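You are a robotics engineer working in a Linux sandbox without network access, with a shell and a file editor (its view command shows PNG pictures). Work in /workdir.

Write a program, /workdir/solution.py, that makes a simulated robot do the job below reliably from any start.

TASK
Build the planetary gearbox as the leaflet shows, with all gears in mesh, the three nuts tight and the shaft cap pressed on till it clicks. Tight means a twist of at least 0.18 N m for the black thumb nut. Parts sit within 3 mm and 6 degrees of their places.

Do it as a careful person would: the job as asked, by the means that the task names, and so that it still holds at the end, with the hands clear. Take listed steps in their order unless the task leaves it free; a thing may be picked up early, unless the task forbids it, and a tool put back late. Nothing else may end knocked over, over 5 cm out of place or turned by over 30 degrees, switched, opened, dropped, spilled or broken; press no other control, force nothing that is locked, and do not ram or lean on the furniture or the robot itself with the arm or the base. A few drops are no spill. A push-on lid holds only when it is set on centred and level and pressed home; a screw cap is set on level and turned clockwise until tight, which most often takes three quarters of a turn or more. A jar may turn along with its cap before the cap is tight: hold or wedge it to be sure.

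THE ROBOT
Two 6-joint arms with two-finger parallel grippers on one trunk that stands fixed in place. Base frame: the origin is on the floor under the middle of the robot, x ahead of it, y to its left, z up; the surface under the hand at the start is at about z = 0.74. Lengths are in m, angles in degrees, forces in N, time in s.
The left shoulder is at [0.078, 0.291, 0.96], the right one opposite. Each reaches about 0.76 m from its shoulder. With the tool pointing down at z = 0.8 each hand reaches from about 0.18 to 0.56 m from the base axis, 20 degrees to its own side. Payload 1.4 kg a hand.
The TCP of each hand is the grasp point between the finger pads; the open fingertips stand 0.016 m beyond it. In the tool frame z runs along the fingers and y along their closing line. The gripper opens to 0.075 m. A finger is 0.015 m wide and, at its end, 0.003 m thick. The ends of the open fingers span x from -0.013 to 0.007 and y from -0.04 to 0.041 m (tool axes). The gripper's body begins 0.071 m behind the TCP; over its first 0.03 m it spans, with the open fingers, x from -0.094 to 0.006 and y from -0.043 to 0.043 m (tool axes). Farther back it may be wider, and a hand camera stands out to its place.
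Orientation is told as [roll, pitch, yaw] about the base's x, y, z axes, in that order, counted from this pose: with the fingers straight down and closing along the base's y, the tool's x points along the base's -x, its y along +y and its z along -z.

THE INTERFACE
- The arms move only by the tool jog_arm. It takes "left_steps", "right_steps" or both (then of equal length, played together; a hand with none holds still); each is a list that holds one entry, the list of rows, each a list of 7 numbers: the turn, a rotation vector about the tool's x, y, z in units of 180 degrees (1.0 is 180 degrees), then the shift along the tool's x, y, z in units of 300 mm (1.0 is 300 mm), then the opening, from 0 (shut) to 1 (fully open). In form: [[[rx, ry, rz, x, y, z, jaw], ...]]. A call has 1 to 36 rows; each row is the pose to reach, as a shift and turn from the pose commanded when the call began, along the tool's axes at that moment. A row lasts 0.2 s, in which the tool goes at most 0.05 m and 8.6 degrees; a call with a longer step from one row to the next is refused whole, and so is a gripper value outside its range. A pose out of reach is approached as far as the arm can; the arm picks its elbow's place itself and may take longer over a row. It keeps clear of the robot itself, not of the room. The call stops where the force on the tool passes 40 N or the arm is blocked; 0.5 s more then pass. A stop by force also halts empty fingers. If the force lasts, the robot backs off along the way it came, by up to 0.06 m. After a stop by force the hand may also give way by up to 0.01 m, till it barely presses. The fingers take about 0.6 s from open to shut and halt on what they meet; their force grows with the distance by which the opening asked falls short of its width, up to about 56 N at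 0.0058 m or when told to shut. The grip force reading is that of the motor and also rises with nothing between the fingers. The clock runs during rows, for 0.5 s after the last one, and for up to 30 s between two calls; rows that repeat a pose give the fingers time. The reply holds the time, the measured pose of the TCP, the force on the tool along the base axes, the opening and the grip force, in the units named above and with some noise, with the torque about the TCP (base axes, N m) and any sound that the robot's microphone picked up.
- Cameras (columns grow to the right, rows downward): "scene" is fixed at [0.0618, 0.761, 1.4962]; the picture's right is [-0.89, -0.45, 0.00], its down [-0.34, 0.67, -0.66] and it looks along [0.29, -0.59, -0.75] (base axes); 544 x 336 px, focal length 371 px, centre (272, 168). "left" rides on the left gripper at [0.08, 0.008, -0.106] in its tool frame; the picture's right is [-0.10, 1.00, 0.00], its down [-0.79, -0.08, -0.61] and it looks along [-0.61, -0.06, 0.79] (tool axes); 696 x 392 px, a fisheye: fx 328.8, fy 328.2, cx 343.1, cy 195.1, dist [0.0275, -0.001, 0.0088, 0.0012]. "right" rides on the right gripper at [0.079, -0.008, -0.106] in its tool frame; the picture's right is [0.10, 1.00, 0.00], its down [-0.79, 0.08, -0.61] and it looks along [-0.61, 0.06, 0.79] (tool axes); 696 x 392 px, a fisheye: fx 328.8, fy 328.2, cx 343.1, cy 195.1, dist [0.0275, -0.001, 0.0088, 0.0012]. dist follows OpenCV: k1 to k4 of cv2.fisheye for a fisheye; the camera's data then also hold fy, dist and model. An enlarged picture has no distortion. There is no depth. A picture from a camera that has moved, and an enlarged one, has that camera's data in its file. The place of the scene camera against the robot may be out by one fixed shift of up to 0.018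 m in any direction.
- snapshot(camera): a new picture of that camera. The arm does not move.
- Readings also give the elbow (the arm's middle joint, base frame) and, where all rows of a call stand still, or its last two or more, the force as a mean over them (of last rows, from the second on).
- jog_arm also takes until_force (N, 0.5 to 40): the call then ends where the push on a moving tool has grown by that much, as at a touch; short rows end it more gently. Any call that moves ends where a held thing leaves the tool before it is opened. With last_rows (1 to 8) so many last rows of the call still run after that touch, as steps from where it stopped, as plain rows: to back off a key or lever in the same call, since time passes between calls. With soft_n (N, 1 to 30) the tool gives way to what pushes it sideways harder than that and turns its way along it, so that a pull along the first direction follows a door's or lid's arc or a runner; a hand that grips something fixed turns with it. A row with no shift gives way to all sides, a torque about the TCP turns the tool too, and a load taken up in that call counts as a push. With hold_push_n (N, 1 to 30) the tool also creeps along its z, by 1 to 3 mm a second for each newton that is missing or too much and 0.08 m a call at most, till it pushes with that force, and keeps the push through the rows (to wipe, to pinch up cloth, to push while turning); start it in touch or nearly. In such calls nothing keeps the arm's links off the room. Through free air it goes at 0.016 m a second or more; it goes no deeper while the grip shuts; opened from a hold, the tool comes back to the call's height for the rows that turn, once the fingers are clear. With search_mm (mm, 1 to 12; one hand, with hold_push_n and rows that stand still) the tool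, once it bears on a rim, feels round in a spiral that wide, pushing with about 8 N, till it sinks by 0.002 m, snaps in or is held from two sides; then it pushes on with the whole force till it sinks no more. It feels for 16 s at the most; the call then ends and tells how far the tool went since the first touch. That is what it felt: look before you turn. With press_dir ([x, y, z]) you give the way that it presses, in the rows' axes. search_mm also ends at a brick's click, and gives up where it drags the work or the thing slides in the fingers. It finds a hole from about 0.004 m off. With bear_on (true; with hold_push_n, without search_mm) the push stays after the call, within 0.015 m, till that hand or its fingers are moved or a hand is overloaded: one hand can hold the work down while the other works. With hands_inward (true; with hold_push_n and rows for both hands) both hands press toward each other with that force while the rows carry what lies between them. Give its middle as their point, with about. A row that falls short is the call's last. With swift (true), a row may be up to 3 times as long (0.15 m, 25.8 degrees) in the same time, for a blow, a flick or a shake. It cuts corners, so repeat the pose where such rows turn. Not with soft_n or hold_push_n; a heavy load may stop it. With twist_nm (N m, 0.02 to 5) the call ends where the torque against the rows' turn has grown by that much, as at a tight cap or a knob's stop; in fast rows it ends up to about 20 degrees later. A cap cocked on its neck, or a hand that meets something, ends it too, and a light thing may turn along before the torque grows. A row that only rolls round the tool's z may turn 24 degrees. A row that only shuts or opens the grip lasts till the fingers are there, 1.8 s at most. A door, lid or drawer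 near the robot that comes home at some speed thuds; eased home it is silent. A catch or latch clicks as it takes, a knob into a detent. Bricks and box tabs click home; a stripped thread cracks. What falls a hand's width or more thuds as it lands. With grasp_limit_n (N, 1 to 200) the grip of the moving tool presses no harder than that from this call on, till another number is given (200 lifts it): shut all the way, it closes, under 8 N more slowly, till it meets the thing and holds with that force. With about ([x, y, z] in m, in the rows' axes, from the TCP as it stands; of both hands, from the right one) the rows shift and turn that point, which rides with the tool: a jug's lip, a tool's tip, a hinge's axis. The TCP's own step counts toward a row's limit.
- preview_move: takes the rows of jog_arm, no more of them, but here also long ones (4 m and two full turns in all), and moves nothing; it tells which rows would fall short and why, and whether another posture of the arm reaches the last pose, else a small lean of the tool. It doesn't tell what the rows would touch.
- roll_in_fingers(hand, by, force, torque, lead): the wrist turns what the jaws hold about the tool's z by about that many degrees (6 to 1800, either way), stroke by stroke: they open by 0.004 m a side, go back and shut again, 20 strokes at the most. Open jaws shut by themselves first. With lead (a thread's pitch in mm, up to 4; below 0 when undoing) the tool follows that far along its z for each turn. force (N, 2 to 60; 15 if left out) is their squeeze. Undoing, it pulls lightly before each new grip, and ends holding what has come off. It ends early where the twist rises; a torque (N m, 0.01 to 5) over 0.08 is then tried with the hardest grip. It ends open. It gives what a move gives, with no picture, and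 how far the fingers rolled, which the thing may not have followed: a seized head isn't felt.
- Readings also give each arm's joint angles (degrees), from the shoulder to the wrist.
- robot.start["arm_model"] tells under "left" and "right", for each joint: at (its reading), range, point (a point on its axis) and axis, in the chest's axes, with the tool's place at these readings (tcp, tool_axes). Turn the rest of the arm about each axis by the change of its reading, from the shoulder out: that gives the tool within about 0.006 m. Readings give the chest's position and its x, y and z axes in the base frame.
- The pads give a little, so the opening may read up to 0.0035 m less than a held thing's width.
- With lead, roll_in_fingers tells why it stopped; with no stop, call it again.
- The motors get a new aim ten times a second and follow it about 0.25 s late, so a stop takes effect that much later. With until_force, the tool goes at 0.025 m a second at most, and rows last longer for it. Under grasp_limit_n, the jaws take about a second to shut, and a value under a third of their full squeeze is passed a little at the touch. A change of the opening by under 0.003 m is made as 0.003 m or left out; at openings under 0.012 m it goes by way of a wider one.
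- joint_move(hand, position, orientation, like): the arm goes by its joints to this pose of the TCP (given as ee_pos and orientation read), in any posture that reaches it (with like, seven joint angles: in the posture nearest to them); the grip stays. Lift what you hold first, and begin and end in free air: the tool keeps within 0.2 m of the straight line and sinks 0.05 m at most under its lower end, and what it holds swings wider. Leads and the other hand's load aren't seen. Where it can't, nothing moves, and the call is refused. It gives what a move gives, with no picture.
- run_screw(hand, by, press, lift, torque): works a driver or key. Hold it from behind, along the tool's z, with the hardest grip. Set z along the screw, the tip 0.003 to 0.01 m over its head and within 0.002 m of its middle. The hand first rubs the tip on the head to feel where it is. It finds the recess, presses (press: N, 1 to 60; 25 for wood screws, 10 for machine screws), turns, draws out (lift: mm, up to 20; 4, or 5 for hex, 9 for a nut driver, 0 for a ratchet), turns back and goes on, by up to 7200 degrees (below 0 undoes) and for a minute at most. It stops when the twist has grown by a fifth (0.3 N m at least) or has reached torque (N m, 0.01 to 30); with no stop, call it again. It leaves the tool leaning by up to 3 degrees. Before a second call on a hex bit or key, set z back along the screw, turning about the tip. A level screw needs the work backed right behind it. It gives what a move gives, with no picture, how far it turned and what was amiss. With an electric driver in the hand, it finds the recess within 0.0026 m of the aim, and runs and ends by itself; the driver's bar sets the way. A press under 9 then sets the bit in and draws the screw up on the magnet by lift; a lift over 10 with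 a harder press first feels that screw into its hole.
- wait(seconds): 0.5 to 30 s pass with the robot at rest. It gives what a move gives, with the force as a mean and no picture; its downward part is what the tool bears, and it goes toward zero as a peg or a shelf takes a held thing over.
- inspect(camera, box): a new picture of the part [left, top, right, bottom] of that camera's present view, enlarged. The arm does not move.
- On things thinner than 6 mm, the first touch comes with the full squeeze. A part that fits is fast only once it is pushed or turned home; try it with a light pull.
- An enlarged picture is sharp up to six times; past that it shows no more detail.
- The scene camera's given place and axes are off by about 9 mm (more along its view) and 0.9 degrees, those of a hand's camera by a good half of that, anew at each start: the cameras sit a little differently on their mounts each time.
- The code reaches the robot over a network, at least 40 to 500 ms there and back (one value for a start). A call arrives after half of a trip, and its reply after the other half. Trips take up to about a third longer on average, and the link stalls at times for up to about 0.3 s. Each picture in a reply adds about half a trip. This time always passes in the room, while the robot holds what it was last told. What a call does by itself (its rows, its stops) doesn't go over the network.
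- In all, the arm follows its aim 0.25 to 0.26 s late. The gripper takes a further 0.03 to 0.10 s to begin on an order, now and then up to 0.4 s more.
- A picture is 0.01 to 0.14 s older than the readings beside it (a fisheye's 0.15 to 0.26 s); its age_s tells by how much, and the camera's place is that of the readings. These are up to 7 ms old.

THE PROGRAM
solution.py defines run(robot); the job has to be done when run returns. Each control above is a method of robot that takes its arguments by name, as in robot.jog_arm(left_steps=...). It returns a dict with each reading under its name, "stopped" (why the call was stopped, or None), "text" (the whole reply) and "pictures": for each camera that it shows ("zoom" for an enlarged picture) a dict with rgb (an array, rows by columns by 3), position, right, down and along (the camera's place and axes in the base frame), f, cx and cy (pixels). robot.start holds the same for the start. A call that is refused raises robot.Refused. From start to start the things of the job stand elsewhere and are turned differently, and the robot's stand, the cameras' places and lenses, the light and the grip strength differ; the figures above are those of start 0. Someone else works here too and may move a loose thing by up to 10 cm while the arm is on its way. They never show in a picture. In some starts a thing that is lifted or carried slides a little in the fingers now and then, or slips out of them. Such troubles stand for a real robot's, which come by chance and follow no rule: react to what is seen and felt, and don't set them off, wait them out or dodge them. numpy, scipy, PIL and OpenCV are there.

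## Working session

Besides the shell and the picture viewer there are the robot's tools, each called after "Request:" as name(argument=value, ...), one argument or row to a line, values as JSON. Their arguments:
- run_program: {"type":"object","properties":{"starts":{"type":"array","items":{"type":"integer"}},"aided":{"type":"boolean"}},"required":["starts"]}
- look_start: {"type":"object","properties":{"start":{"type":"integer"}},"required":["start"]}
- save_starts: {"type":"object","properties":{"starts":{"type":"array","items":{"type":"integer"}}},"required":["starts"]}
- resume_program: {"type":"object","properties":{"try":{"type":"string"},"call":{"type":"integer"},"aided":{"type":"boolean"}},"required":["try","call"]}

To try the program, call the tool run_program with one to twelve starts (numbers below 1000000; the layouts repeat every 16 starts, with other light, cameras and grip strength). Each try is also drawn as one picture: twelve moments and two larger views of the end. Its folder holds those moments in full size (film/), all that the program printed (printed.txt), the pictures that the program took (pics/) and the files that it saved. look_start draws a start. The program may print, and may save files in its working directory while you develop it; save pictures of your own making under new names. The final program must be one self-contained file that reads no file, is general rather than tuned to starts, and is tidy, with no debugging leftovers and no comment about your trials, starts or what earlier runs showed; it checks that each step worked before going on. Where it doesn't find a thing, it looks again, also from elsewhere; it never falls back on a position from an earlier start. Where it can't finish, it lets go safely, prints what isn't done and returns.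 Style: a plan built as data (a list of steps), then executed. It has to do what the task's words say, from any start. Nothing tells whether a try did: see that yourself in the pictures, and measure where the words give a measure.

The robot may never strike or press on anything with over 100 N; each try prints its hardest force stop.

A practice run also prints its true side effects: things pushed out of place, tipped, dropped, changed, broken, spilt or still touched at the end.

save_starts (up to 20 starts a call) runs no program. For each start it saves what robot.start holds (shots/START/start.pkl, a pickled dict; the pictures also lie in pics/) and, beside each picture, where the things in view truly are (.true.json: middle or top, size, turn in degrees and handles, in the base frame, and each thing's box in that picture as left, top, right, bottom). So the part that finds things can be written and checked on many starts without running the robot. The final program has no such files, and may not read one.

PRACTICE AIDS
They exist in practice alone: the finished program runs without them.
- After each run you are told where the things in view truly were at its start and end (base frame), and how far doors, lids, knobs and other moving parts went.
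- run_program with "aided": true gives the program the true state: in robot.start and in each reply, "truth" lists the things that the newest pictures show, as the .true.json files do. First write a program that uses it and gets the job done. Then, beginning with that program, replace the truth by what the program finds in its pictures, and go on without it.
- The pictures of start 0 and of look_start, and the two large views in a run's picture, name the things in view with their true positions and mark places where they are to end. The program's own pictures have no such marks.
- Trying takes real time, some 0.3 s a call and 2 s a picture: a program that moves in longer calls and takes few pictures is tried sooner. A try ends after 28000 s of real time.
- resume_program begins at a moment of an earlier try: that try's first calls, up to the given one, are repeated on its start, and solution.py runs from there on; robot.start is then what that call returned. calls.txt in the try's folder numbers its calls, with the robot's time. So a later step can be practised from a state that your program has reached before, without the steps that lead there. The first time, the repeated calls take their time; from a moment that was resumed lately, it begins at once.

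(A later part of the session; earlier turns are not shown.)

```bash
cd /workdir && cat src/h_scene.py; cat hooks.py m_dev.py x_drop.py x_smoke.py
```

```text
# ------------------------------------------------------------------ finding the parts and keeping track of them

TRAY_FIT, GOOD_FIT, SURE_FIT, CLEAR_FIT = 0.4, 0.5, 0.67, 0.75
SAFE = TABLE + 150
SIZE_ERROR = 0.12
UNKNOWN_PLACE = [8, 8, 2.5, 0.2, 0.2, 60]  # sigmas of shift and turn
LEVEL, ASLANT = [20, 20, 2.5, 0.2, 0.2, 5], [4, 4, 3, 5, 5, 3]
PUSHED = [8, 8, 0.5, 0.1, 0.1, 10]
HOME_SPOTS = {"left": (400, 400), "right": (400, -200)}
SEARCH_SPOTS = [(440, 110), (540, -180), (520, 420), (370, -280), (360, 480), (260, 420), (260, 140), (260, -100), (260, -330),
                (380, -50), (640, -220), (580, 200), (360, 270), (480, -420), (600, -30), (460, 600)]
CALIBRATION_VIEWS = [(-70, 0, -10), (-30, 15, 15), (30, -15, 15), (70, 0, -10)]  # turn, bank, least tilt
Guess = namedtuple("Guess", "fit body shape at sigmas")


class Scene:
    """The two arms, the parts that have been found, and those that are still missing."""

    def __init__(self, robot, kinds):
        self.belief = Belief()
        self.left, self.right = self.arms = [Arm(robot, side, self.belief) for side in ("left", "right")]
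        self.bodies, self.missing = [], [Body(self.belief, kind) for kind in kinds]
        self.base = next(body for body in self.missing if body.kind == "base")
        self.sizes = {kind: self.belief.add([SIZE_ERROR])[0] for kind in SHAPES}
        self.trays, self.snags, self.working = [], [], self.left

    def things(self, but=None):
        """All that may be in a hand's way."""
        return [thing for thing in (*self.bodies, *self.trays, *self.snags) if thing is not but]

    def use(self, arm):
        """Gets the other arm out of the way."""
        if arm is not self.working:
            self.park(self.right if arm is self.left else self.left)
            self.working = arm
        return arm

    def park(self, arm):
        self.travel(arm, pose((270, 440 * arm.sign, TABLE + 225), attitude(30 * arm.sign, 0)))

    def travel(self, arm, end, **options):
        """Goes up to a safe level, across, and down to a pose."""
        if arm.move(arm.overhead(arm.at(), SAFE), arm.overhead(end, SAFE), end, stride=30 if arm.load else 42, **options)["stopped"]:
            raise Trouble("the arm was stopped on its way")
        arm.take_bearings()

    def vantage(self, arm, point, distance, turn=0.0, bank=0.0, least_tilt=-10):
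        """A pose at a safe height from which the camera sees a point clear of the fingers."""
        for tilt, farther in itertools.product(range(least_tilt, 50, 5), (0, 40, 80)):
            axes = attitude(arm.bearing(point) + turn, tilt, bank)
            tool = pose(point - axes @ ((distance + farther) * np.array([-0.33, 0, 0.944]) + arm.mount[:3, 3]), axes)
            if tool[2, 3] >= SAFE and arm.ease(tool) > 3:
                return tool
        return None

    def in_the_way(self, arm, body):
        """All that may hide a body from an arm's camera."""
        here = body.at()[:2, 3]
        others = [(other.shape, other.at()) for other in (*self.bodies, *self.trays) if other is not body]
        return [(shape, at) for shape, at in others if norm(at[:2, 3] - here) < shape.radius + body.shape.radius + 60] \
            + hand_blocks(arm.at(), arm.gap)

    def apparent(self, arm, body):
        """A body's pose as a camera sees it: one that looks a little too small seems farther off."""
        at = body.at()
        ray = apply(at, UP * body.shape.height / 2) - arm.camera()[:3, 3]
        return shifted(at, ray * self.belief.mean[self.sizes[body.kind]] / body.shape.radius)

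    def sight(self, arm, view, body):
        """Fits a body in a view. Returns the fit and a function that takes it into the belief."""
        view.camera, expected = arm.camera(), self.apparent(arm, body)
        slopes = self.belief.slopes(lambda: inverse(arm.camera()) @ self.apparent(arm, body),
                                    [*arm.slots(), *arm.mount_error, *body.slots(), self.sizes[body.kind]])
        ray = apply(inverse(expected), view.camera[:3, 3])
        before = slopes @ self.belief.spread @ slopes.T + spread_of(0.12, 0.05 + 4 / body.shape.radius)
        before[:3, :3] += np.outer(ray, ray) * (0.07 / body.shape.radius) ** 2
        fit = best_fit(view, body.shape, expected, before, self.in_the_way(arm, body))
        return fit, lambda: self.belief.absorb(slopes, before, difference(fit.at, expected), fit.spread)

    def observe(self, arm, view, body):
        """Whether a body is seen about where it is believed to be; if so, the belief is sharpened."""
        fit, take = self.sight(arm, view, body)
        if fit.score >= GOOD_FIT:
            take()
        return fit.score >= GOOD_FIT

    def track(self, arm, view, body, drift, swings=()):
        """Like observe, for a body that may have moved by about drift since it was last seen, or by one of some swings."""
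        fit, take = self.sight(arm, view, body)
        if fit.score < SURE_FIT:
            start = kept = body.anchor, self.belief.spread.copy()
            self.belief.loosen(body.slot, drift)
            for swing, doubt in [(pose(), 0.0), *((swing, 0.08) for swing in swings)]:
                if fit.score < SURE_FIT:
                    body.anchor = swing @ start[0]
                    moved, take_moved = self.sight(arm, view, body)
                    if moved.score > max(fit.score + 0.05, GOOD_FIT) + doubt:
                        fit, take, kept = moved, take_moved, (body.anchor, self.belief.spread)
            body.anchor, self.belief.spread = kept
        if fit.score >= GOOD_FIT:
            take()
        return fit.score >= GOOD_FIT

    def forget(self, body):
        self.bodies.remove(body)
        self.missing.append(body)
        if body.fallen():
            body.shape = SHAPES[body.kind]

    def lose(self, body):
        body.lost_at = tuple(body.at()[:2, 3])
        self.forget(body)

    def astray(self, kinds=SHAPES):
        return [body for body in self.missing if body.lost_at and body.kind in kinds]

    def view_of(self, arm, body, extra=15):
        return arm.look(apply(body.at(), UP * body.shape.height / 3), max(body.shape.radius, body.shape.height / 2) + extra)

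    def visit(self, arm, body, drift, distance=260, turn=0.0):
        """Goes to look at a body. Returns whether it was seen."""
        tool = self.vantage(arm, apply(body.at(), UP * body.shape.height / 3), distance, turn)
        if tool is not None:
            self.travel(self.use(arm), tool, rest=2)
        return tool is not None and self.track(arm, self.view_of(arm, body, 30), body, drift)

    def locate(self, body, drift):
        """Looks for a body about where it should be, from several sides; if that fails, it counts as missing."""
        arms = sorted(self.arms, key=lambda arm: norm(arm.shoulder - body.at()[:3, 3]) - 150 * (arm is self.working))
        if not any(self.visit(arm, body, drift, 240, turn) for arm in arms for turn in (0, 60, -60)):
            self.lose(body)
        return body in self.bodies

    def find_fingers(self, arm, spot):
        """Learns how the camera sits from the open fingertips, which stay put in pictures of changing ground."""
        slopes = self.belief.slopes(lambda: inverse(arm.camera()) @ arm.at(), arm.mount_error)
        before = slopes @ self.belief.spread @ slopes.T + spread_of((0.5, 0.3, 0.5), 0.8)
        tips, pictures = Fingertips(arm.gap), []
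        for turns in ((40, -40, 0), (70, -70), (20, -20)):
            for tool in [self.vantage(arm, np.r_[spot, TABLE], 350, turn) for turn in turns]:
                if tool is not None:
                    self.travel(arm, tool, rest=2)
                    view = arm.look(apply(arm.at(), (0, 0, 8)), 52)
                    pictures.append(view.rgb)
            view = View(np.median(pictures, axis=0), view.f, *view.centre, arm.camera())
            fit = max((refine(view, tips, at, arm.at(), before, reach=2.5)
                       for at in search(view, tips, arm.at(), 20, keep=6, depth=18)), key=lambda fit: fit.score)
            dlog("tips", arm.side, fit.score, difference(fit.at, arm.at()), overlay(view, tips, fit.at, (), "0000 tips " + arm.side))
            if fit.score >= SURE_FIT:
                break
        if fit.score < GOOD_FIT:
            raise Trouble("the fingertips aren't seen")
        self.belief.absorb(slopes, before, difference(fit.at, arm.at()), fit.spread)

    def find_tray(self, arm, spot):
        """Looks for the rim of a tray round a spot."""
        self.travel(arm, self.vantage(arm, np.r_[spot, TABLE], 400), rest=2)
        tray = Body(self.belief, "tray")
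        guesses = [upright((*at[:2, 3], TABLE), yaw_of(at))
                   for at in search(Overview(arm).plan(), tray.shape, upright((*spot, TABLE)), 160, np.arange(-90, 90, 1.5))]
        tray.anchor = guesses[0]
        view, spread = self.view_of(arm, tray, 0), spread_of((4, 4, 0.5), (0.05, 0.05, 0.7))
        fit = max((refine(view, tray.shape, at, at, spread, self.in_the_way(arm, tray), 3) for at in guesses), key=lambda fit: fit.score)
        dlog("tray", fit.score, fit.at[:3, 3], yaw_of(fit.at), overlay(view, tray.shape, fit.at, (), "0000 tray " + arm.side))
        if fit.score > TRAY_FIT:
            tray.anchor = fit.at
            self.trays.append(tray)

    def calibrate(self, arm, point):
        """Learns an arm's errors by looking at the largest part near a point from all sides."""
        near = [body for body in self.bodies if norm(body.at()[:2, 3] - point) < 230]
        for body in sorted(near, key=lambda body: norm(body.at()[:2, 3] - point) - 5 * body.shape.radius)[:1]:
            for turn, bank, tilt in CALIBRATION_VIEWS:
                tool = self.vantage(arm, body.at()[:3, 3], 290, turn, bank, tilt)
                if tool is not None:
                    self.travel(arm, tool, rest=2)
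                    view = self.view_of(arm, body, 60)
                    for other in [body, *sorted(set(near) - {body}, key=lambda other: -other.shape.radius)]:
                        if view.inside(view.project(other.at()[:3, 3]), 50):
                            self.observe(arm, view, other)

    def discover(self, arm, spot, kinds=SHAPES, turn=0.0):
        """Looks down on a spot of the table and takes in the missing parts round it; in doubt, a second look decides."""
        spot = np.r_[spot, TABLE]
        tool = self.vantage(arm, spot, 350, turn - 0.7 * arm.bearing(spot), least_tilt=10 if spot[0] > 300 else -5)
        if tool is None:
            return
        self.travel(self.use(arm), tool, rest=2)
        spots, doubtful = Overview(arm).spots(self.bodies if self.astray(kinds) else ()), []
        for colour, width, seen in sorted(spots, key=lambda found: -found[1]):
            point = apply(arm.camera(), seen)
            wanted = {body.kind: body for body in self.missing if body.kind in kinds and body.shape.colour == colour
                      and body.shape.radius < width < 2.2 * body.shape.radius + body.shape.height + 8}
            if wanted and norm(point - spot) < 240 and ("base" in wanted or not self.accounts_for(arm, colour, point)):
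                doubtful += self.identify(arm, point, wanted.values())
        for body in doubtful:
            if not any(self.visit(arm, body, 0, turn=turn) for turn in (50, -50)):
                self.forget(body)

    def accounts_for(self, arm, colour, point):
        """Whether a known body explains a patch of colour that an arm's camera sees in the direction of a point."""
        ray = arm.camera()[:3, 3] - point
        for body in self.bodies:
            heights = body.at()[2, 3] + np.linspace(0, body.shape.height, 5) - point[2]
            miss = norm((point + np.outer(heights, ray / ray[2]) - body.at()[:3, 3])[:, :2]).min()
            if miss < (0.5 * body.shape.radius + 12 if colour == body.shape.colour else body.shape.radius):
                return True
        return False

    def try_as(self, arm, view, body, shape, at, sigmas):
        """How a missing part would fit if it showed some shape about at a pose."""
        standing, body.shape = body.shape, shape
        body.attach(None, at, sigmas)
        fit, _ = self.sight(arm, view, body)
        body.shape = standing
        return fit

    def lying(self, arm, view, body, point):
        """The best guess of how a part lies at a patch of colour: level or, if it has gone astray, aslant or fallen."""
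        def resting(shape, yaw):
            middle = view.on_level(view.project(point), TABLE + 2 + min(shape.height / 2, 0.3 * shape.radius + 12))
            fit = self.try_as(arm, view, body, shape, upright((*middle[:2], TABLE + 2.5), yaw), UNKNOWN_PLACE)
            return Guess(fit, body, shape, upright((*fit.at[:2, 3], TABLE + 2.5), yaw_of(fit.at)), LEVEL)

        level = resting(body.shape, yaw_of(body.at()))
        if not body.lost_at or level.fit.score >= CLEAR_FIT:
            return level
        aslant = self.try_as(arm, view, body, body.shape, shifted(level.at, 0.08 * body.shape.radius * UP), ASLANT)
        others = [Guess(aslant, body, body.shape, aslant.at, ASLANT),
                  *(resting(shape, arm.bearing(point) + 90) for shape in FALLS.get(body.kind, ()))]
        return max(level, *others, key=lambda guess: guess.fit.score + 0.08 * (guess is level))

    def identify(self, arm, point, wanted):
        """Looks closer at a patch of colour and takes in the wanted part that fits it best. Returns it in a list if in doubt."""
        view = arm.look(point, max(body.shape.radius + body.shape.height / 3 for body in wanted) + 25)
        guesses = [self.lying(arm, view, body, point) for body in wanted]
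        for fit, body, shape, at, sigmas in sorted(guesses, key=lambda guess: -guess.fit.score):
            if (fit.score >= GOOD_FIT + 0.05 and fit.count > 0.55 * len(Outline(view, shape, fit.at).points)
                    and has_its_colour(view, shape, fit.at)
                    and (body is self.base or not self.accounts_for(arm, shape.colour, fit.at[:3, 3]))):
                self.missing.remove(body)
                self.bodies.append(body)
                body.shape = shape
                body.attach(None, at, sigmas)
                if self.observe(arm, view, body):
                    return [body] if fit.score < CLEAR_FIT else []
                self.forget(body)
                break
        return []

    def arm_for(self, point):
        return min(self.arms, key=lambda arm: norm(arm.shoulder[:2] - point[:2]))

    def look_for(self, kinds, turn=0.0):
        """Searches the table for the missing parts of some kinds, first where they were last."""
        lasts = [np.array(body.lost_at) for body in self.astray(kinds)]
        for spot in [*lasts, *sorted(SEARCH_SPOTS, key=lambda spot: norm(lasts[0] - spot) if lasts else 0)]:
            if any(body.kind in kinds for body in self.missing):
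                self.discover(self.arm_for(spot), spot, kinds, turn)

    def loose(self, kind):
        return [body for body in self.bodies if body.kind == kind and body.seat is None]

    def find(self, kind):
        """Makes sure that a loose part of a kind is known, searching from one side after another."""
        for turn in (0, 50, -50):
            if not self.loose(kind):
                self.look_for([kind], turn)
        if not self.loose(kind):
            raise Trouble(f"a {kind} isn't to be found")

    def survey(self):
        """Learns both arms' errors and finds the whole kit."""
        for arm in (self.right, self.left):
            self.use(arm).set_opening(JAW)
            spot = HOME_SPOTS[arm.side]
            self.find_fingers(arm, spot)
            self.discover(arm, spot, set(SHAPES) - {"base"})
            self.calibrate(arm, spot)
            self.find_tray(arm, spot)
        self.find("base")
        for arm in self.arms:
            self.visit(arm, self.base, PUSHED, 300)
        self.look_for(SHAPES)
# ---- dev hooks (not part of the final program)
import os, pickle, sys, time, types, io
np.set_printoptions(precision=2, suppress=True, linewidth=170)
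class DEV: calls=0; n=0; views=[]; log=None; t=0.0; keep=False
def dlog(*a):
    if DEV.log is None: DEV.log=open('dev.txt','w',buffering=1)
    print(f'[{DEV.calls} {DEV.t:.0f}s]',*a,file=DEV.log)
class Counting:
    def __init__(s,robot): s.r=robot; s.start=robot.start; s.Refused=robot.Refused
    def __getattr__(s,name):
        def call(**kw):
            DEV.calls+=1
            r=getattr(s.r,name)(**kw); DEV.t=r.get('time',DEV.t); DEV.last=r
            if name not in ('inspect','snapshot'):
                side=kw.get('hand') or ('left' if 'left_steps' in kw else 'right')
                opts={k:v for k,v in kw.items() if not k.endswith('_steps')}; rows=kw.get(side+'_steps',[[]])[0]
                extra=[l for l in r['text'].split('\n') if not l.startswith(('left_','right_','time','chest','left joints allow','right joints allow'))]
                dlog('  ',name,side,len(rows),opts or '',np.array(r[side+'_ee_pos'])*1000,r[side+'_orientation'],'F',r[side+'_contact_force'],'T',r[side+'_wrist_torque'],'gap %.1f'%(1000*r[side+'_finger_gap']),r[side+'_finger_force'],' | '.join(extra)[:300])
            if 'truth' in r: DEV.truth=r['truth']
            return r
        return call
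def overlay(view,shape,at,others,name):
    im=np.ascontiguousarray((255*(view.rgb[...,::-1]/255)**0.7).astype(np.uint8)); o=Outline(view,shape,at,others)
    for p,w in zip(o.pixels,o.weight): cv2.circle(im,tuple(int(v) for v in p*16),16,(0,255,0) if w>0.5 else (255,0,255),-1,cv2.LINE_AA,4)
    cv2.putText(im,name,(5,24),0,0.8,(255,255,255),2); os.makedirs('fits',exist_ok=True); cv2.imwrite('fits/'+name.replace(' ','_')+'.jpg',im,[1,80])
_sight=Scene.sight
def sight(self,arm,view,body):
    t=time.time(); exp=body.at(); fit,take=_sight(self,arm,view,body); DEV.n+=1
    name=f'{DEV.n:04d} c{DEV.calls} {body.kind} {fit.score:.2f}'
    dlog(f'fit {DEV.n}',arm.side[0],body.kind,f'score {fit.score:.2f} n {fit.count} d',difference(fit.at,exp),'at',fit.at[:3,3],f'yaw {yaw_of(fit.at):.1f} ({time.time()-t:.1f}s)')
    oth=self.in_the_way(arm,body); overlay(view,body.shape,fit.at,oth,name)
    if DEV.keep and body.kind in DEV.keep: DEV.views.append(dict(n=DEV.n,kind=body.kind,rgb=view.rgb.astype(np.uint8),f=view.f,c=view.centre,cam=view.camera,at=fit.at,exp=exp,tool=arm.at(),gap=arm.gap,score=fit.score))
    return fit,take
Scene.sight=sight
def dump(scene):
    sd=np.sqrt(np.diag(scene.belief.spread))
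    for a in scene.arms: dlog(a.side,'errors',scene.belief.mean[a.errors],'sd',sd[a.errors],'mount',scene.belief.mean[a.mount_error],sd[a.mount_error])
    for b in scene.bodies: dlog(' ',b.kind,b.at()[:3,3],'yaw %.1f'%yaw_of(b.at()),sd[b.slot])
    dlog('sizes',{k:round(float(scene.belief.mean[i]),2) for k,i in scene.sizes.items()})
    dlog('missing',[b.kind for b in scene.missing])
class Saver(pickle.Pickler):
    def persistent_id(s,o):
        if isinstance(o,Counting): return ('robot',)
        if isinstance(o,type) and o.__name__=='Refused': return ('refused',)
        if isinstance(o,Shape) and any(v is o for v in SHAPES.values()): return ('shape',next(k for k,v in SHAPES.items() if v is o))
        if isinstance(o,type) and globals().get(o.__name__) is o and o.__module__==Scene.__module__: return ('class',o.__name__)
def save(obj,name):
    with open(name,'wb') as f: Saver(f).dump((obj,DEV.calls,DEV.n))
def restore(name,robot):
    class U(pickle.Unpickler):
        def persistent_load(s,p): return robot if p[0]=='robot' else robot.Refused if p[0]=='refused' else SHAPES[p[1]] if p[0]=='shape' else globals()[p[1]]
    obj,DEV.calls,DEV.n=U(open(name,'rb')).load(); return obj
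_follow=Arm.follow
def follow(self,path,rest=1,**o):
    r=_follow(self,path,rest,**o); want=self.command
    if len(path)>1: dlog('     lag',self.reading[:3,3]-want[:3,3],rotvec(self.reading[:3,:3]@want[:3,:3].T))
    return r
Arm.follow=follow

import traceback
def truth_line():
    t=getattr(DEV,'truth',None)
    return '; '.join(f"{x['name']} {np.array(x.get('middle',x.get('top')))*1000}" for x in t) if t else ''
def run(robot):
    robot=Counting(robot)
    cfg=dict(resume=None,stop=99,extra=None,keep=(),attempts=4); cfg['t0']=robot.start.get('time',999); exec(open('/workdir/cfg.py').read(),cfg); DEV.keep=cfg['keep']
    if cfg['resume']:
        Arm.heard=[]
        shop=restore('/workdir/runs/'+cfg['resume'],robot)
        for a in shop.arms:
            if a.side+'_ee_pos' in robot.start: a.read(robot.start)
        if cfg.get('fix'): exec(open('/workdir/'+cfg['fix']).read(),globals()); fix(shop)
    else: shop=Fitter(robot,KIT); shop.k=0
    ok=True
    while ok and shop.k<min(cfg['stop'],len(PLAN)):
        name,move,*details=PLAN[shop.k]; ok=False
        for attempt in range(getattr(shop,'attempt',0),cfg['attempts']):
            shop.attempt=attempt; save(shop,f'state_{shop.k:02d}_c{DEV.calls}.pkl'); dlog('STEP',shop.k,name,attempt or '')
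            try:
                if attempt: shop.recover()
                move(shop,*details); ok=True; break
            except (Trouble,robot.Refused) as e:
                print(DEV.calls,name,':',e); dlog('TROUBLE',repr(e))
        shop.k+=ok; shop.attempt=0
        if shop.k==1: dump(shop)
    save(shop,f'state_{shop.k:02d}_c{DEV.calls}.pkl')
    if cfg['extra']: exec(open('/workdir/'+cfg['extra']).read(),globals()); extra(shop,robot)
    dump(shop); shop.leave()
    if DEV.keep: pickle.dump(DEV.views,open('views.pkl','wb'))
    print('steps done',shop.k,'of',len(PLAN),'cpu %.0f'%time.process_time())
# practice only: drops chosen parts on their first lift
DEV.drops={}; DEV.rng=np.random.default_rng(int(time.time()*1000)%100000)
_carry=Workshop.carry
def carry(self,arm,to):
    body=arm.load
    if DEV.drops.get(body.kind) and not body.fallen():
        height,tilt=DEV.drops[body.kind].pop()
        up=arm.overhead(arm.at(),arm.at()[2,3]+height); arm.move(up,stride=12)
        y,t,b=angles_of(up); ends=[pose(up[:3,3],attitude(y+dy,t+s*tilt,b)) for s in (1,-1) for dy in (0,40,-40) if -40<t+s*tilt<60]
        ends=[e for e in ends if arm.ease(e)>2]
        if ends: arm.move(ends[0],stride=12)
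        dlog('DROP',body.kind,height,tilt,bool(ends))
        arm.load=None; arm.set_opening(arm.grip.width+25); arm.move(arm.overhead(arm.at(),SAFE)); arm.load=body; arm.set_opening(0)
    _carry(self,arm,to)
Workshop.carry=carry
def extra(shop,robot):
    for kind in DEV.kinds:
        DEV.drops[kind]=[(45,48)]
        try:
            _,body,arm,grip=next(t for take in TAKES for t in takings(shop.arms,shop.things(),shop.loose(kind),take))
            shop.take(Way(0,body,arm,grip,None,0)); shop.carry(arm,body.at())
        except shop.troubles as e: print(DEV.calls,kind,e)
        for attempt in range(2):
            try:
                shop.recover(); print(DEV.calls,kind,'found as',[b.shape.lean if b.fallen() else 0 for b in shop.loose(kind)],'astray',[b.kind for b in shop.astray()])
                shop.stand_up(kind); print(DEV.calls,kind,'stands; astray',[b.kind for b in shop.astray()]); break
            except shop.troubles as e: print(DEV.calls,kind,e)
        for b in shop.astray(): b.lost_at=None
DEV.kinds=['crank','sun','yellow carrier']
```

```bash
cd /workdir && ls runs | tail -8 && python lg.py 040_start3 95 130 2>/dev/null | cut -c1-260 | head -120; cat lg.py; cat t16.py; cat t54.py
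```

```text
039_start118
039_start119
039_start120
039_start121
040_start0
040_start3
040_start6
040_start9
[95 178s] left 12 [274.5 445.7 965.6] [-0.2 -3.5 27.2] F [-3.9 -1.8 -2.2] T [0.02 0.0 -0.05] gap 74.9 0.1
[95 178s] lag [0.4 1.1 1.3] [0.1 0.0 -0.1]
[96 182s] right 17 [431.7 4.8 966.1] [5.8 -15.5 5.7] F [-5.7 -4.1 -3.3] T [0.06 -0.06 -0.03] gap 7.9 0.1
[96 182s] lag [0.8 0.9 2.1] [0.3 -0.3 0.1]
[97 182s] crept [0.2 0.3 0.0 0.0 -0.0 0.0]
[98 182s] crept [-0.0 0.0 -0.1 -0.0 -0.0 -0. ]
[98 182s] fit 78 r crank score 0.29 n 406 d [-11.34 20.56 2.27 0.07 -0. -46.77] at [560.7 -21.46 744.77] yaw -115.3
[98 182s] fit 79 r crank score 0.31 n 404 d [1.36 -2.11 1.43 -0.39 0.32 -1.5 ] at [558.21 -21.79 747.57] yaw -116.8
[98 182s] fit 80 r crank score 0.41 n 368 d [-4.01 -21.43 4.72 0.04 0.04 91.39] at [567.29 -33.02 747.22] yaw -150.7
[98 182s] fit 81 r crank score 0.51 n 407 d [-35.19 -17.81 -1.05 -0.65 -0.18 143.81] at [578.71 -62.26 741.45] yaw -98.2
[98 182s] fit 82 r crank score 0.77 n 366 d [-3.32 -7.03 -3.26 0.07 0.36 -49.77] at [553.55 -39.17 739.24] yaw 68.2
[98 182s] colour red 4 0.8 0.90
[98 182s] fit 83 r crank score 0.77 n 366 d [0.08 -0.2 -3.49 -0.2 0.3 0.08] at [553.77 -39.18 739.01] yaw 68.3
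[98 182s] WAY UP 157 65 right 36 [471.6 -16.3 742.9] 144.57250479766134
[99 191s] right 17 [564.8 -10.3 826.8] [-1.9 -41.8 67.1] F [-0.7 -0.8 1.6] T [-0.02 -0.03 -0.02] gap 37.0 0.0
[99 191s] lag [-0.9 0.3 0.7] [0.0 -0.0 -0.1]
[100 191s] crept [-0.8 -0.0 0.8 -0.0 0.0 -0.0]
[100 191s] fit 84 r crank score 0.79 n 352 d [-2.83 2.94 0.68 0.13 0.75 -0.83] at [550.15 -40.35 739.99] yaw 67.4
[101 195s] right 10 {until_force: 30} [563. -9.8 784.8] [-1.3 -41.3 66.3] F [-3.4 -1.1 3.4] T [-0.12 0.01 -0.06] gap 37.0 0.1
[101 195s] lag [0.3 1.2 4.1] [0.1 0.1 0.3 ]
[102 196s] right 1 [563.1 -10.4 784.1] [-1.5 -41.6 66.4] F [3.2 1.5 4.0] T [-0.27 0.23 -0.04] gap 28.4 56.4
[103 200s] right 13 [562.3 -12. 907.3] [-1.3 -41.4 66.3] F [3.4 1.2 -0.8] T [0.0 0.01 0.01] gap 28.4 56.4
[103 200s] lag [-0.6 0.1 -1.7] [-0.1 0.2 0.0]
[104 204s] right 24 [527.6 -13.9 818.9] [4.0 -24.6 77.1] F [5.4 3.1 -2.5] T [-0.04 0.07 -0.01] gap 28.4 56.4 right hand out of reach approached as far as the arm can: row 7 (row 7: the arm cant take that pose from this posture; short by 0.003 m and 3.0 degrees
[104 204s] lag [0. 0. 0.] [0. 0. 0.]
[105 207s] right 9 [532. -12.6 904.6] [-1.6 -28.7 79.5] F [8.9 4.4 0.3] T [0.01 -0.09 0.01] gap 28.4 55.9 stops so far: 2 the hardest at 40 N | stopped in row 9 (right hand): the force on the tool passed its limit at 40 N (the readings are from after the stop)
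[105 207s] lag [0. 0. 0.] [0. 0. 0.]
[106 210s] right 16 [488.9 6.8 915.3] [9.8 -39.5 -8.4] F [0.7 0.3 1.8] T [0.02 -0.03 0.02] gap 28.4 56.0 stops so far: 2 the hardest at 40 N
[106 210s] lag [-1.3 0.0 4.3] [-0. 0.4 0.2]
[107 212s] right 7 [485.6 5.8 807.2] [9.6 -39.4 -8.4] F [-1.0 0.0 1.0] T [-0.01 0.0 0.0] gap 28.4 56.2 stops so far: 2 the hardest at 40 N
[107 212s] lag [-4.2 -3.1 -1.0] [-0.1 0.5 0.1]
[108 215s] right 11 {until_force: 20} [485.1 6.5 787.3] [9.2 -39.5 -8.2] F [-2.3 -2.6 10.1] T [-0.16 0.41 0.05] gap 28.4 56.5 stops so far: 2 the hardest at 40 N
[108 215s] lag [-4.6 -2.8 3.4] [-0.4 0.5 0.1 ]
[109 216s] right 1 [484.4 5.8 784.1] [9.0 -39.4 -8.1] F [0.2 0.1 2.4] T [-0.02 0.06 0.01] gap 36.3 0.0 stops so far: 2 the hardest at 40 N
[110 220s] right 13 [481.3 1.7 905.5] [8.2 -38.9 -7.5] F [0.6 0.6 -1.4] T [-0.02 0.01 0.0] gap 36.3 0.1 stops so far: 2 the hardest at 40 N
[110 220s] lag [-3.5 -1.5 -2.9] [-0.5 0.6 0.0]
[111 221s] right 3 [479.9 0.6 907.9] [8.1 -38.6 -7.5] F [-1.5 -1.4 -0.3] T [-0.01 -0.03 -0.01] gap 36.3 0.1 stops so far: 2 the hardest at 40 N
[112 224s] right 15 [282.6 -453.6 970.5] [-0.9 -6.6 -33.6] F [-1.6 1.6 -1.1] T [-0.03 0.01 -0.02] gap 36.3 0.1 stops so far: 2 the hardest at 40 N
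[112 224s] lag [-2.2 -1.3 1.2] [-0.2 0.1 -0.0]
[113 228s] left 13 [397.9 154.5 895. ] [-2.2 6.6 -24.8] F [-4.1 1.8 0.0] T [-0.04 -0.03 0.0] gap 74.9 0.1 stops so far: 2 the hardest at 40 N
[113 228s] lag [1.8 0.5 0.7] [-0.1 -0.2 0.3 ]
[114 228s] crept [-0.2 0.1 -0.0 -0.0 0.0 -0.0]
[114 228s] fit 85 l base score 0.81 n 1122 d [-0.04 -0.94 -0.14 -0.08 0.01 -0.08] at [369.49 171.92 741.76] yaw -39.1
[114 228s] WAY UP 157 80 right 44 [471.6 -16.3 742.9] 144.57250479766134
[115 232s] left 12 [274. 445.9 964.5] [-0.2 -3.4 27.2] F [-1.3 -0.6 -2.2] T [0.05 -0.03 0.0] gap 74.9 0.1 stops so far: 2 the hardest at 40 N
[115 232s] lag [-0.1 1.1 0.5] [0.1 0.1 -0.0]
[116 237s] right 19 [484.1 8.9 834.4] [12.5 -47.3 -11.5] F [0.5 -0.7 1.1] T [0.04 0.02 0.02] gap 36.3 0.1 stops so far: 2 the hardest at 40 N
[116 237s] lag [0.2 0.4 1.8 ] [0.2 0.2 -0.2]
[117 237s] crept [0.2 0.1 -0.2 0.0 0.0 -0.0]
[117 237s] fit 86 r crank score 0.76 n 331 d [-7.42 -3.04 0.85 0.33 0.91 -0.59] at [464.22 -19.39 743.77] yaw -0.6
[118 240s] right 10 {until_force: 30} [476.3 6.2 786.1] [12.1 -47.2 -11.1] F [-0.2 -1.0 1.0] T [-0.04 0.05 0.03] gap 36.3 0.0 stops so far: 2 the hardest at 40 N
[118 240s] lag [-0.3 -0.0 0.0] [-0.3 -0.2 0.3]
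[119 242s] right 1 [476.7 5.7 785.6] [12.2 -47.1 -11.5] F [-2.0 -1.5 0.8] T [-0.01 -0.03 0.0] gap 28.4 55.9 stops so far: 2 the hardest at 40 N
[120 245s] right 13 [477.5 2.5 910.1] [12.1 -47.0 -11.4] F [1.3 -0.5 -1.8] T [-0.02 -0.05 -0.02] gap 28.4 55.6 stops so far: 2 the hardest at 40 N
[120 245s] lag [-0.0 -0.5 -1.5] [-0.0 0.1 0.0]
[122 251s] right 26 [289.4 -209.3 838.4] [-6.0 -10.8 116.8] F [-1.7 0.1 1.5] T [0.02 0.02 -0.05] gap 33.3 0.0 heard: thud | stops so far: 2 the hardest at 40 N
[122 251s] lag [0.5 0.3 1.3] [-0.0 -0.0 0.0]
[123 251s] crept [-1.1 -1.1 0.6 -0.0 0.1 0.0]
[124 251s] crept [0. 0. 0. -0. 0. 0.]
[124 251s] fit 87 r sun score 0.76 n 499 d [-3.26 -3.15 -0.37 0.15 0.06 -0.31] at [276.63 -223.68 742.01] yaw -1.1
[125 255s] right 7 [290. -208.4 896.8] [-5.9 -10.8 116.9] F [0.8 -0.1 -0.6] T [0.01 -0.02 0.0] gap 33.3 0.0 stops so far: 2 the hardest at 40 N
[125 255s] lag [-0.5 -0.1 -0.5] [0.0 0.1 0.1]
[126 260s] right 25 [282.2 -453.9 968.9] [-0.5 -6.8 -34.0] F [-1.1 2.3 -1.5] T [-0.05 -0.02 0.0] gap 33.3 0.1 stops so far: 2 the hardest at 40 N
[126 260s] lag [0.7 -0.7 0.5] [-0.2 -0.3 0.1 ]
[127 264s] left 13 [396.3 153.8 894.9] [-2.2 6.7 -24.9] F [-3.7 1.0 -0.7] T [-0.02 -0.02 0.03] gap 74.9 0.0 stops so far: 2 the hardest at 40 N
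[127 264s] lag [0.3 -0.0 0.6 ] [-0.1 -0.1 0.1]
[128 264s] crept [-0.1 0.4 0.0 0.0 0.0 -0.0]
[128 264s] fit 88 l base score 0.82 n 1120 d [-0.03 -0.3 -0.23 -0.06 0.02 -0.05] at [372.64 173.65 741.73] yaw -38.7
[129 267s] left 12 [275. 444.2 963. ] [-0.2 -3.3 26.8] F [-0.3 0.6 -1.5] T [0.0 0.01 0.04] gap 74.9 0.0 stops so far: 2 the hardest at 40 N
[129 267s] lag [2.2 0.1 -0.8] [0.0 0.1 -0.1]
[130 270s] right 10 [287.3 -217.4 967.3] [2.1 -0.9 0.7] F [-3.0 -0.3 -1.5] T [0.02 -0.03 -0.01] gap 33.3 0.0 stops so far: 2 the hardest at 40 N
[130 270s] lag [-0. 0.0 0.0] [0.0 -0.1 -0.1]
"""lg.py RUN [-s] [from to]  compact log; -s = summary lines only"""
import sys,re,glob
a=sys.argv[1:]; short='-s' in a; a=[x for x in a if x!='-s']
run=sorted(glob.glob(f'/workdir/runs/{a[0]}*'))[-1]; lo=int(a[1]) if len(a)>1 else 0; hi=int(a[2]) if len(a)>2 else 1e9
for l in open(run+'/dev.txt'):
    m=re.match(r'\[(\d+) ',l)
    if not m or not lo<=int(m[1])<=hi: continue
    if short and ('jog_arm' in l and 'stop' not in l.lower() and 'sound' not in l.lower() or re.search(r'\] +(fit \d+ .* score (0\.[6-9]|1\.)|(left|right) errors|[a-z ]+ \[.*yaw)',l)): continue
    l=re.sub(r' +',' ',l.replace('jog_arm ','').replace(', ',' ').replace('[ ','[').replace("'",'')); l=re.sub(r' \(\d+\.\ds\)','',l); l=re.sub(r'(\.\d)\d(?=[ \]])',r'\1',l) if ' fit ' not in l and ' T [' not in l else l
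    print(l.rstrip()[:260])
from load import *
import json,os
dlog=lambda *a:None
class Counting: pass
def restore(name):
    class U(pickle.Unpickler):
        def persistent_load(s,p): return None if p[0] in ('robot','refused') else SHAPES[p[1]] if p[0]=='shape' else globals()[p[1]]
    return U(open(name,'rb')).load()[0]
def pic(run,name):
    p=json.load(open(f'runs/{run}/pics/{name}.json')); p['rgb']=cv2.imread(f'runs/{run}/pics/{name}.png')[...,::-1].copy(); return p
def true_cam(arm,p):
    arm.reading=camera_of(p)@inverse(arm.mount); return arm.camera()
def undist(arm,p,f=420,size=(900,760)):
    cam=true_cam(arm,p); u,v=np.meshgrid(np.arange(size[0])-size[0]/2,np.arange(size[1])-size[1]/2)
    pts=apply(cam,np.dstack([u/f,v/f,np.ones_like(u)])*100); px=arm.pixels(pts).astype('f')
    return View(cv2.remap(p['rgb'],px,None,cv2.INTER_CUBIC,borderMode=cv2.BORDER_REPLICATE),f,size[0]/2,size[1]/2,cam)
if __name__=='__main__':
    ims=[]
    for run in ('027_start20','027_start21','027_start22'):
        shop=restore(sorted(glob.glob(f'runs/{run}/state_01*'))[0])
        for fn in sorted(glob.glob(f'runs/{run}/pics/0[0-6]*_[lr]*.json'))[2:5]:
            name=os.path.basename(fn)[:-5]; arm=shop.left if 'left' in name else shop.right
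            v=undist(arm,pic(run,name)); im=np.ascontiguousarray(v.rgb[...,::-1].astype(np.uint8)); cv2.putText(im,run+name,(5,30),0,1,(255,255,255),2); ims.append(im)
    mont(ims,3,'v/m.png',0.6)
def zoom_of(run,call):
    ins=[int(l.split()[0]) for l in open(f'runs/{run}/calls.txt') if l.split()[-1:]==['inspect']]
    zs=sorted((os.path.basename(z)[:-5] for z in glob.glob(f'runs/{run}/pics/*zoom.json')),key=lambda z:int(z.split('_')[0]))
    assert len(ins)==len(zs),(len(ins),len(zs))
    return pic(run,zs[ins.index(call)])
def state_near(run,call):
    return restore(min(glob.glob(f'runs/{run}/state_*'),key=lambda s:abs(int(s.split('_c')[-1][:-4])-call)))
def logged_fits(run,kind):
    import re
    for l in open(f'runs/{run}/dev.txt'):
        m=re.match(r'\[(\d+) \d+s\] fit (\d+) (\w) (.*) score ([\d.]+) n (\d+) d \[(.*)\] at \[(.*)\] yaw (\S+)',l)
        if m and m[4]==kind: yield int(m[1]),m[3],float(m[5]),np.array(m[8].split(),float),float(m[9])
def view_at(run,call,side,shop=None):
    shop=shop or state_near(run,call); arm=shop.left if side=='l' else shop.right; p=zoom_of(run,call)
    return View(p['rgb'],p['f'],p['cx'],p['cy'],true_cam(arm,p)),arm,shop
def snaps_of(run):
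    calls=[int(l.split()[0]) for l in open(f'runs/{run}/calls.txt') if l.split()[-1:]==['snapshot']]
    names=sorted((os.path.basename(f)[:-5] for f in glob.glob(f'runs/{run}/pics/*_[lr]*t.json') if not os.path.basename(f).startswith('000')),key=lambda n:int(n.split('_')[0]))
    return dict(zip(calls,names)) if len(calls)==len(names) else (calls,names)
from t16 import *
import time, load; load.dlog=lambda *a:None
from multiprocessing import Pool
STEP={'crank':23,'sun':15,'yellow carrier':10,'planet':7,'cap':24,'spacer':2,'nut':17}
runs=sorted(glob.glob('runs/038_start*'))
def one(a):
    kind,k,seed=a; rng=np.random.default_rng(seed); run=runs[seed%len(runs)]
    shop=restore(sorted(glob.glob(f'{run}/state_{STEP[kind]:02d}*'))[0])
    if not shop.loose(kind): return a,'none',0
    body=shop.loose(kind)[0]; shop.vacant.append((body.at(),body.shape.radius)); home=body.at()[:3,3]
    body.shape=FALLS[kind][k]; body.attach(None,upright(home+np.r_[rng.normal(0,8,2),0],rng.uniform(0,360) if body.shape.lean<180 else shop.arm_for(home).bearing(home)+90+rng.uniform(-1,1)*body.shape.period/2),LEVEL)
    out=[]; t=time.time()
    for it in range(4):
        try: way=shop.way_up(body)
        except Trouble: out.append('NOWAY'); break
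        lean=lean_of(way.seat.righting@body.shape.rest); out.append(f'{body.shape.lean}>{lean:.0f}({way.arm.side[0]} {way.grip.tilt})')
        if lean<(60 if kind=='planet' else 42) or (kind=='crank' and body.shape.lean==157 and lean<120): break
        body.shape=min([f for f in FALLS[kind] if f.side==body.shape.side],key=lambda f:abs(f.lean-lean)); body.attach(None,upright(way.seat.place,way.yaw),LEVEL)
    else: out.append('LOOP')
    return a,' '.join(out),time.time()-t
if __name__=='__main__':
    jobs=[(kind,k,s) for kind in sys.argv[1].split(',') for k in range(len(FALLS[kind])) for s in range(int(sys.argv[2]))]
    with Pool(os.cpu_count()) as p:
        for a,o,t in p.imap(one,jobs): print(a,o,'%.0fs'%t,flush=True)
```

```bash
cd /workdir && grep -n "^\[10[45] " runs/040_start3/dev.txt | cut -c1-700; grep -n "^\[12[01] " runs/040_start3/dev.txt | cut -c1-500; ls runs/040_start3; sed -n 100,108p runs/040_start3/calls.txt; cat runs/040_start3/printed.txt; grep -n "class Fallen" -A45 src/b_shape.py
```

```text
280:[104 204s]    jog_arm right 24  [527.6 -13.9 818.9] [4.0, -24.6, 77.1] F [5.4, 3.1, -2.5] T [-0.04, 0.07, -0.01] gap 28.4 56.4 right hand out of reach, approached as far as the arm can: row 7 (row 7: the arm can't take that pose from this posture; short by 0.003 m and 3.0 degrees) | stops so far: 1, the hardest at 40 N | stopped in row 8 (right hand): the force on the tool passed its limit at 40 N (the readings are from aft
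281:[104 204s]      lag [0. 0. 0.] [0. 0. 0.]
282:[105 207s]    jog_arm right 9  [532.  -12.6 904.6] [-1.6, -28.7, 79.5] F [8.9, 4.4, 0.3] T [0.01, -0.09, 0.01] gap 28.4 55.9 stops so far: 2, the hardest at 40 N | stopped in row 9 (right hand): the force on the tool passed its limit at 40 N (the readings are from after the stop); the commanded pose is now the measured one
283:[105 207s]      lag [0. 0. 0.] [0. 0. 0.]
310:[120 245s]    jog_arm right 13  [477.5   2.5 910.1] [12.1, -47.0, -11.4] F [1.3, -0.5, -1.8] T [-0.02, -0.05, -0.02] gap 28.4 55.6 stops so far: 2, the hardest at 40 N
311:[120 245s]      lag [-0.07 -0.55 -1.57] [-0.02  0.14  0.03]
calls.txt
dev.txt
film
film.png
fits
pics
printed.txt
solution.py
state_00_c4.pkl
state_01_c79.pkl
100 191.8 s inspect
101 195.2 s jog_arm
102 196.4 s jog_arm
103 199.7 s jog_arm
104 204.0 s jog_arm
105 206.7 s jog_arm
106 210.5 s jog_arm
107 212.5 s jog_arm
108 215.3 s jog_arm
89 crank the crank has slipped from the fingers
98 crank found as [157] astray []
104 crank the arm was stopped on its way
114 crank found as [157] astray []
121 crank row 24 steps farther than a row can; nothing moved
124 sun the sun doesn't lie as it did
165 sun found as [0] astray ['crank']
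165 sun stands; astray ['crank']
174 yellow carrier the yellow carrier has slipped from the fingers
182 yellow carrier found as [71] astray []
195 yellow carrier stands; astray []
steps done 1 of 26 cpu 66
152:class Fallen:
153-    """A shape that has fallen onto one side (an azimuth). It is told in an upright frame in which its top lies toward -x."""
154-
155-    def __init__(self, shape, lean, side, *handles):
156-        """A handle is a point of the shape to grip, the width there, and the direction of closing in this frame."""
157-        self.shape, self.lean, self.side = shape, lean, side
158-        self.rest = self.leaning(lean)
159-        self.skin = apply(self.rest, shape.skin)
160-        self.radius, self.height = norm(self.skin[:, :2]).max(), self.skin[:, 2].max()
161-        self.period, self.colour = shape.period if lean == 180 else 360, shape.colour
162-        self.grips = [(apply(self.rest, point)[:2], closing, width, max(apply(self.rest, point)[2] - 5.5, 1.5))
163-                      for point, width, closing in handles]
164-
165-    def leaning(self, lean):
166-        """The shape's pose in this frame if it touched the ground leaning by some degrees."""
167-        turn = spin((0, -lean, 0)) @ spin(UP * (180 - self.side))
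168-        points = np.vstack([slab.rims()[:, :3] for slab in self.shape.slabs]) @ turn.T
169-        return pose(-points.min(0) - np.ptp(points, axis=0) * (0.5, 0.5, 0), turn)
170-
171-    def hides(self, p, eye):
172-        return self.shape.hides(apply(inverse(self.rest), p), apply(inverse(self.rest), eye))
173-
174-    def edges(self, eye):
175-        rows, turn = self.shape.edges(apply(inverse(self.rest), eye)), self.rest[:3, :3]
176-        return np.c_[apply(self.rest, rows[:, :3]), rows[:, 3:6] @ turn.T, rows[:, 6:9] @ turn.T, rows[:, 9:]]
```

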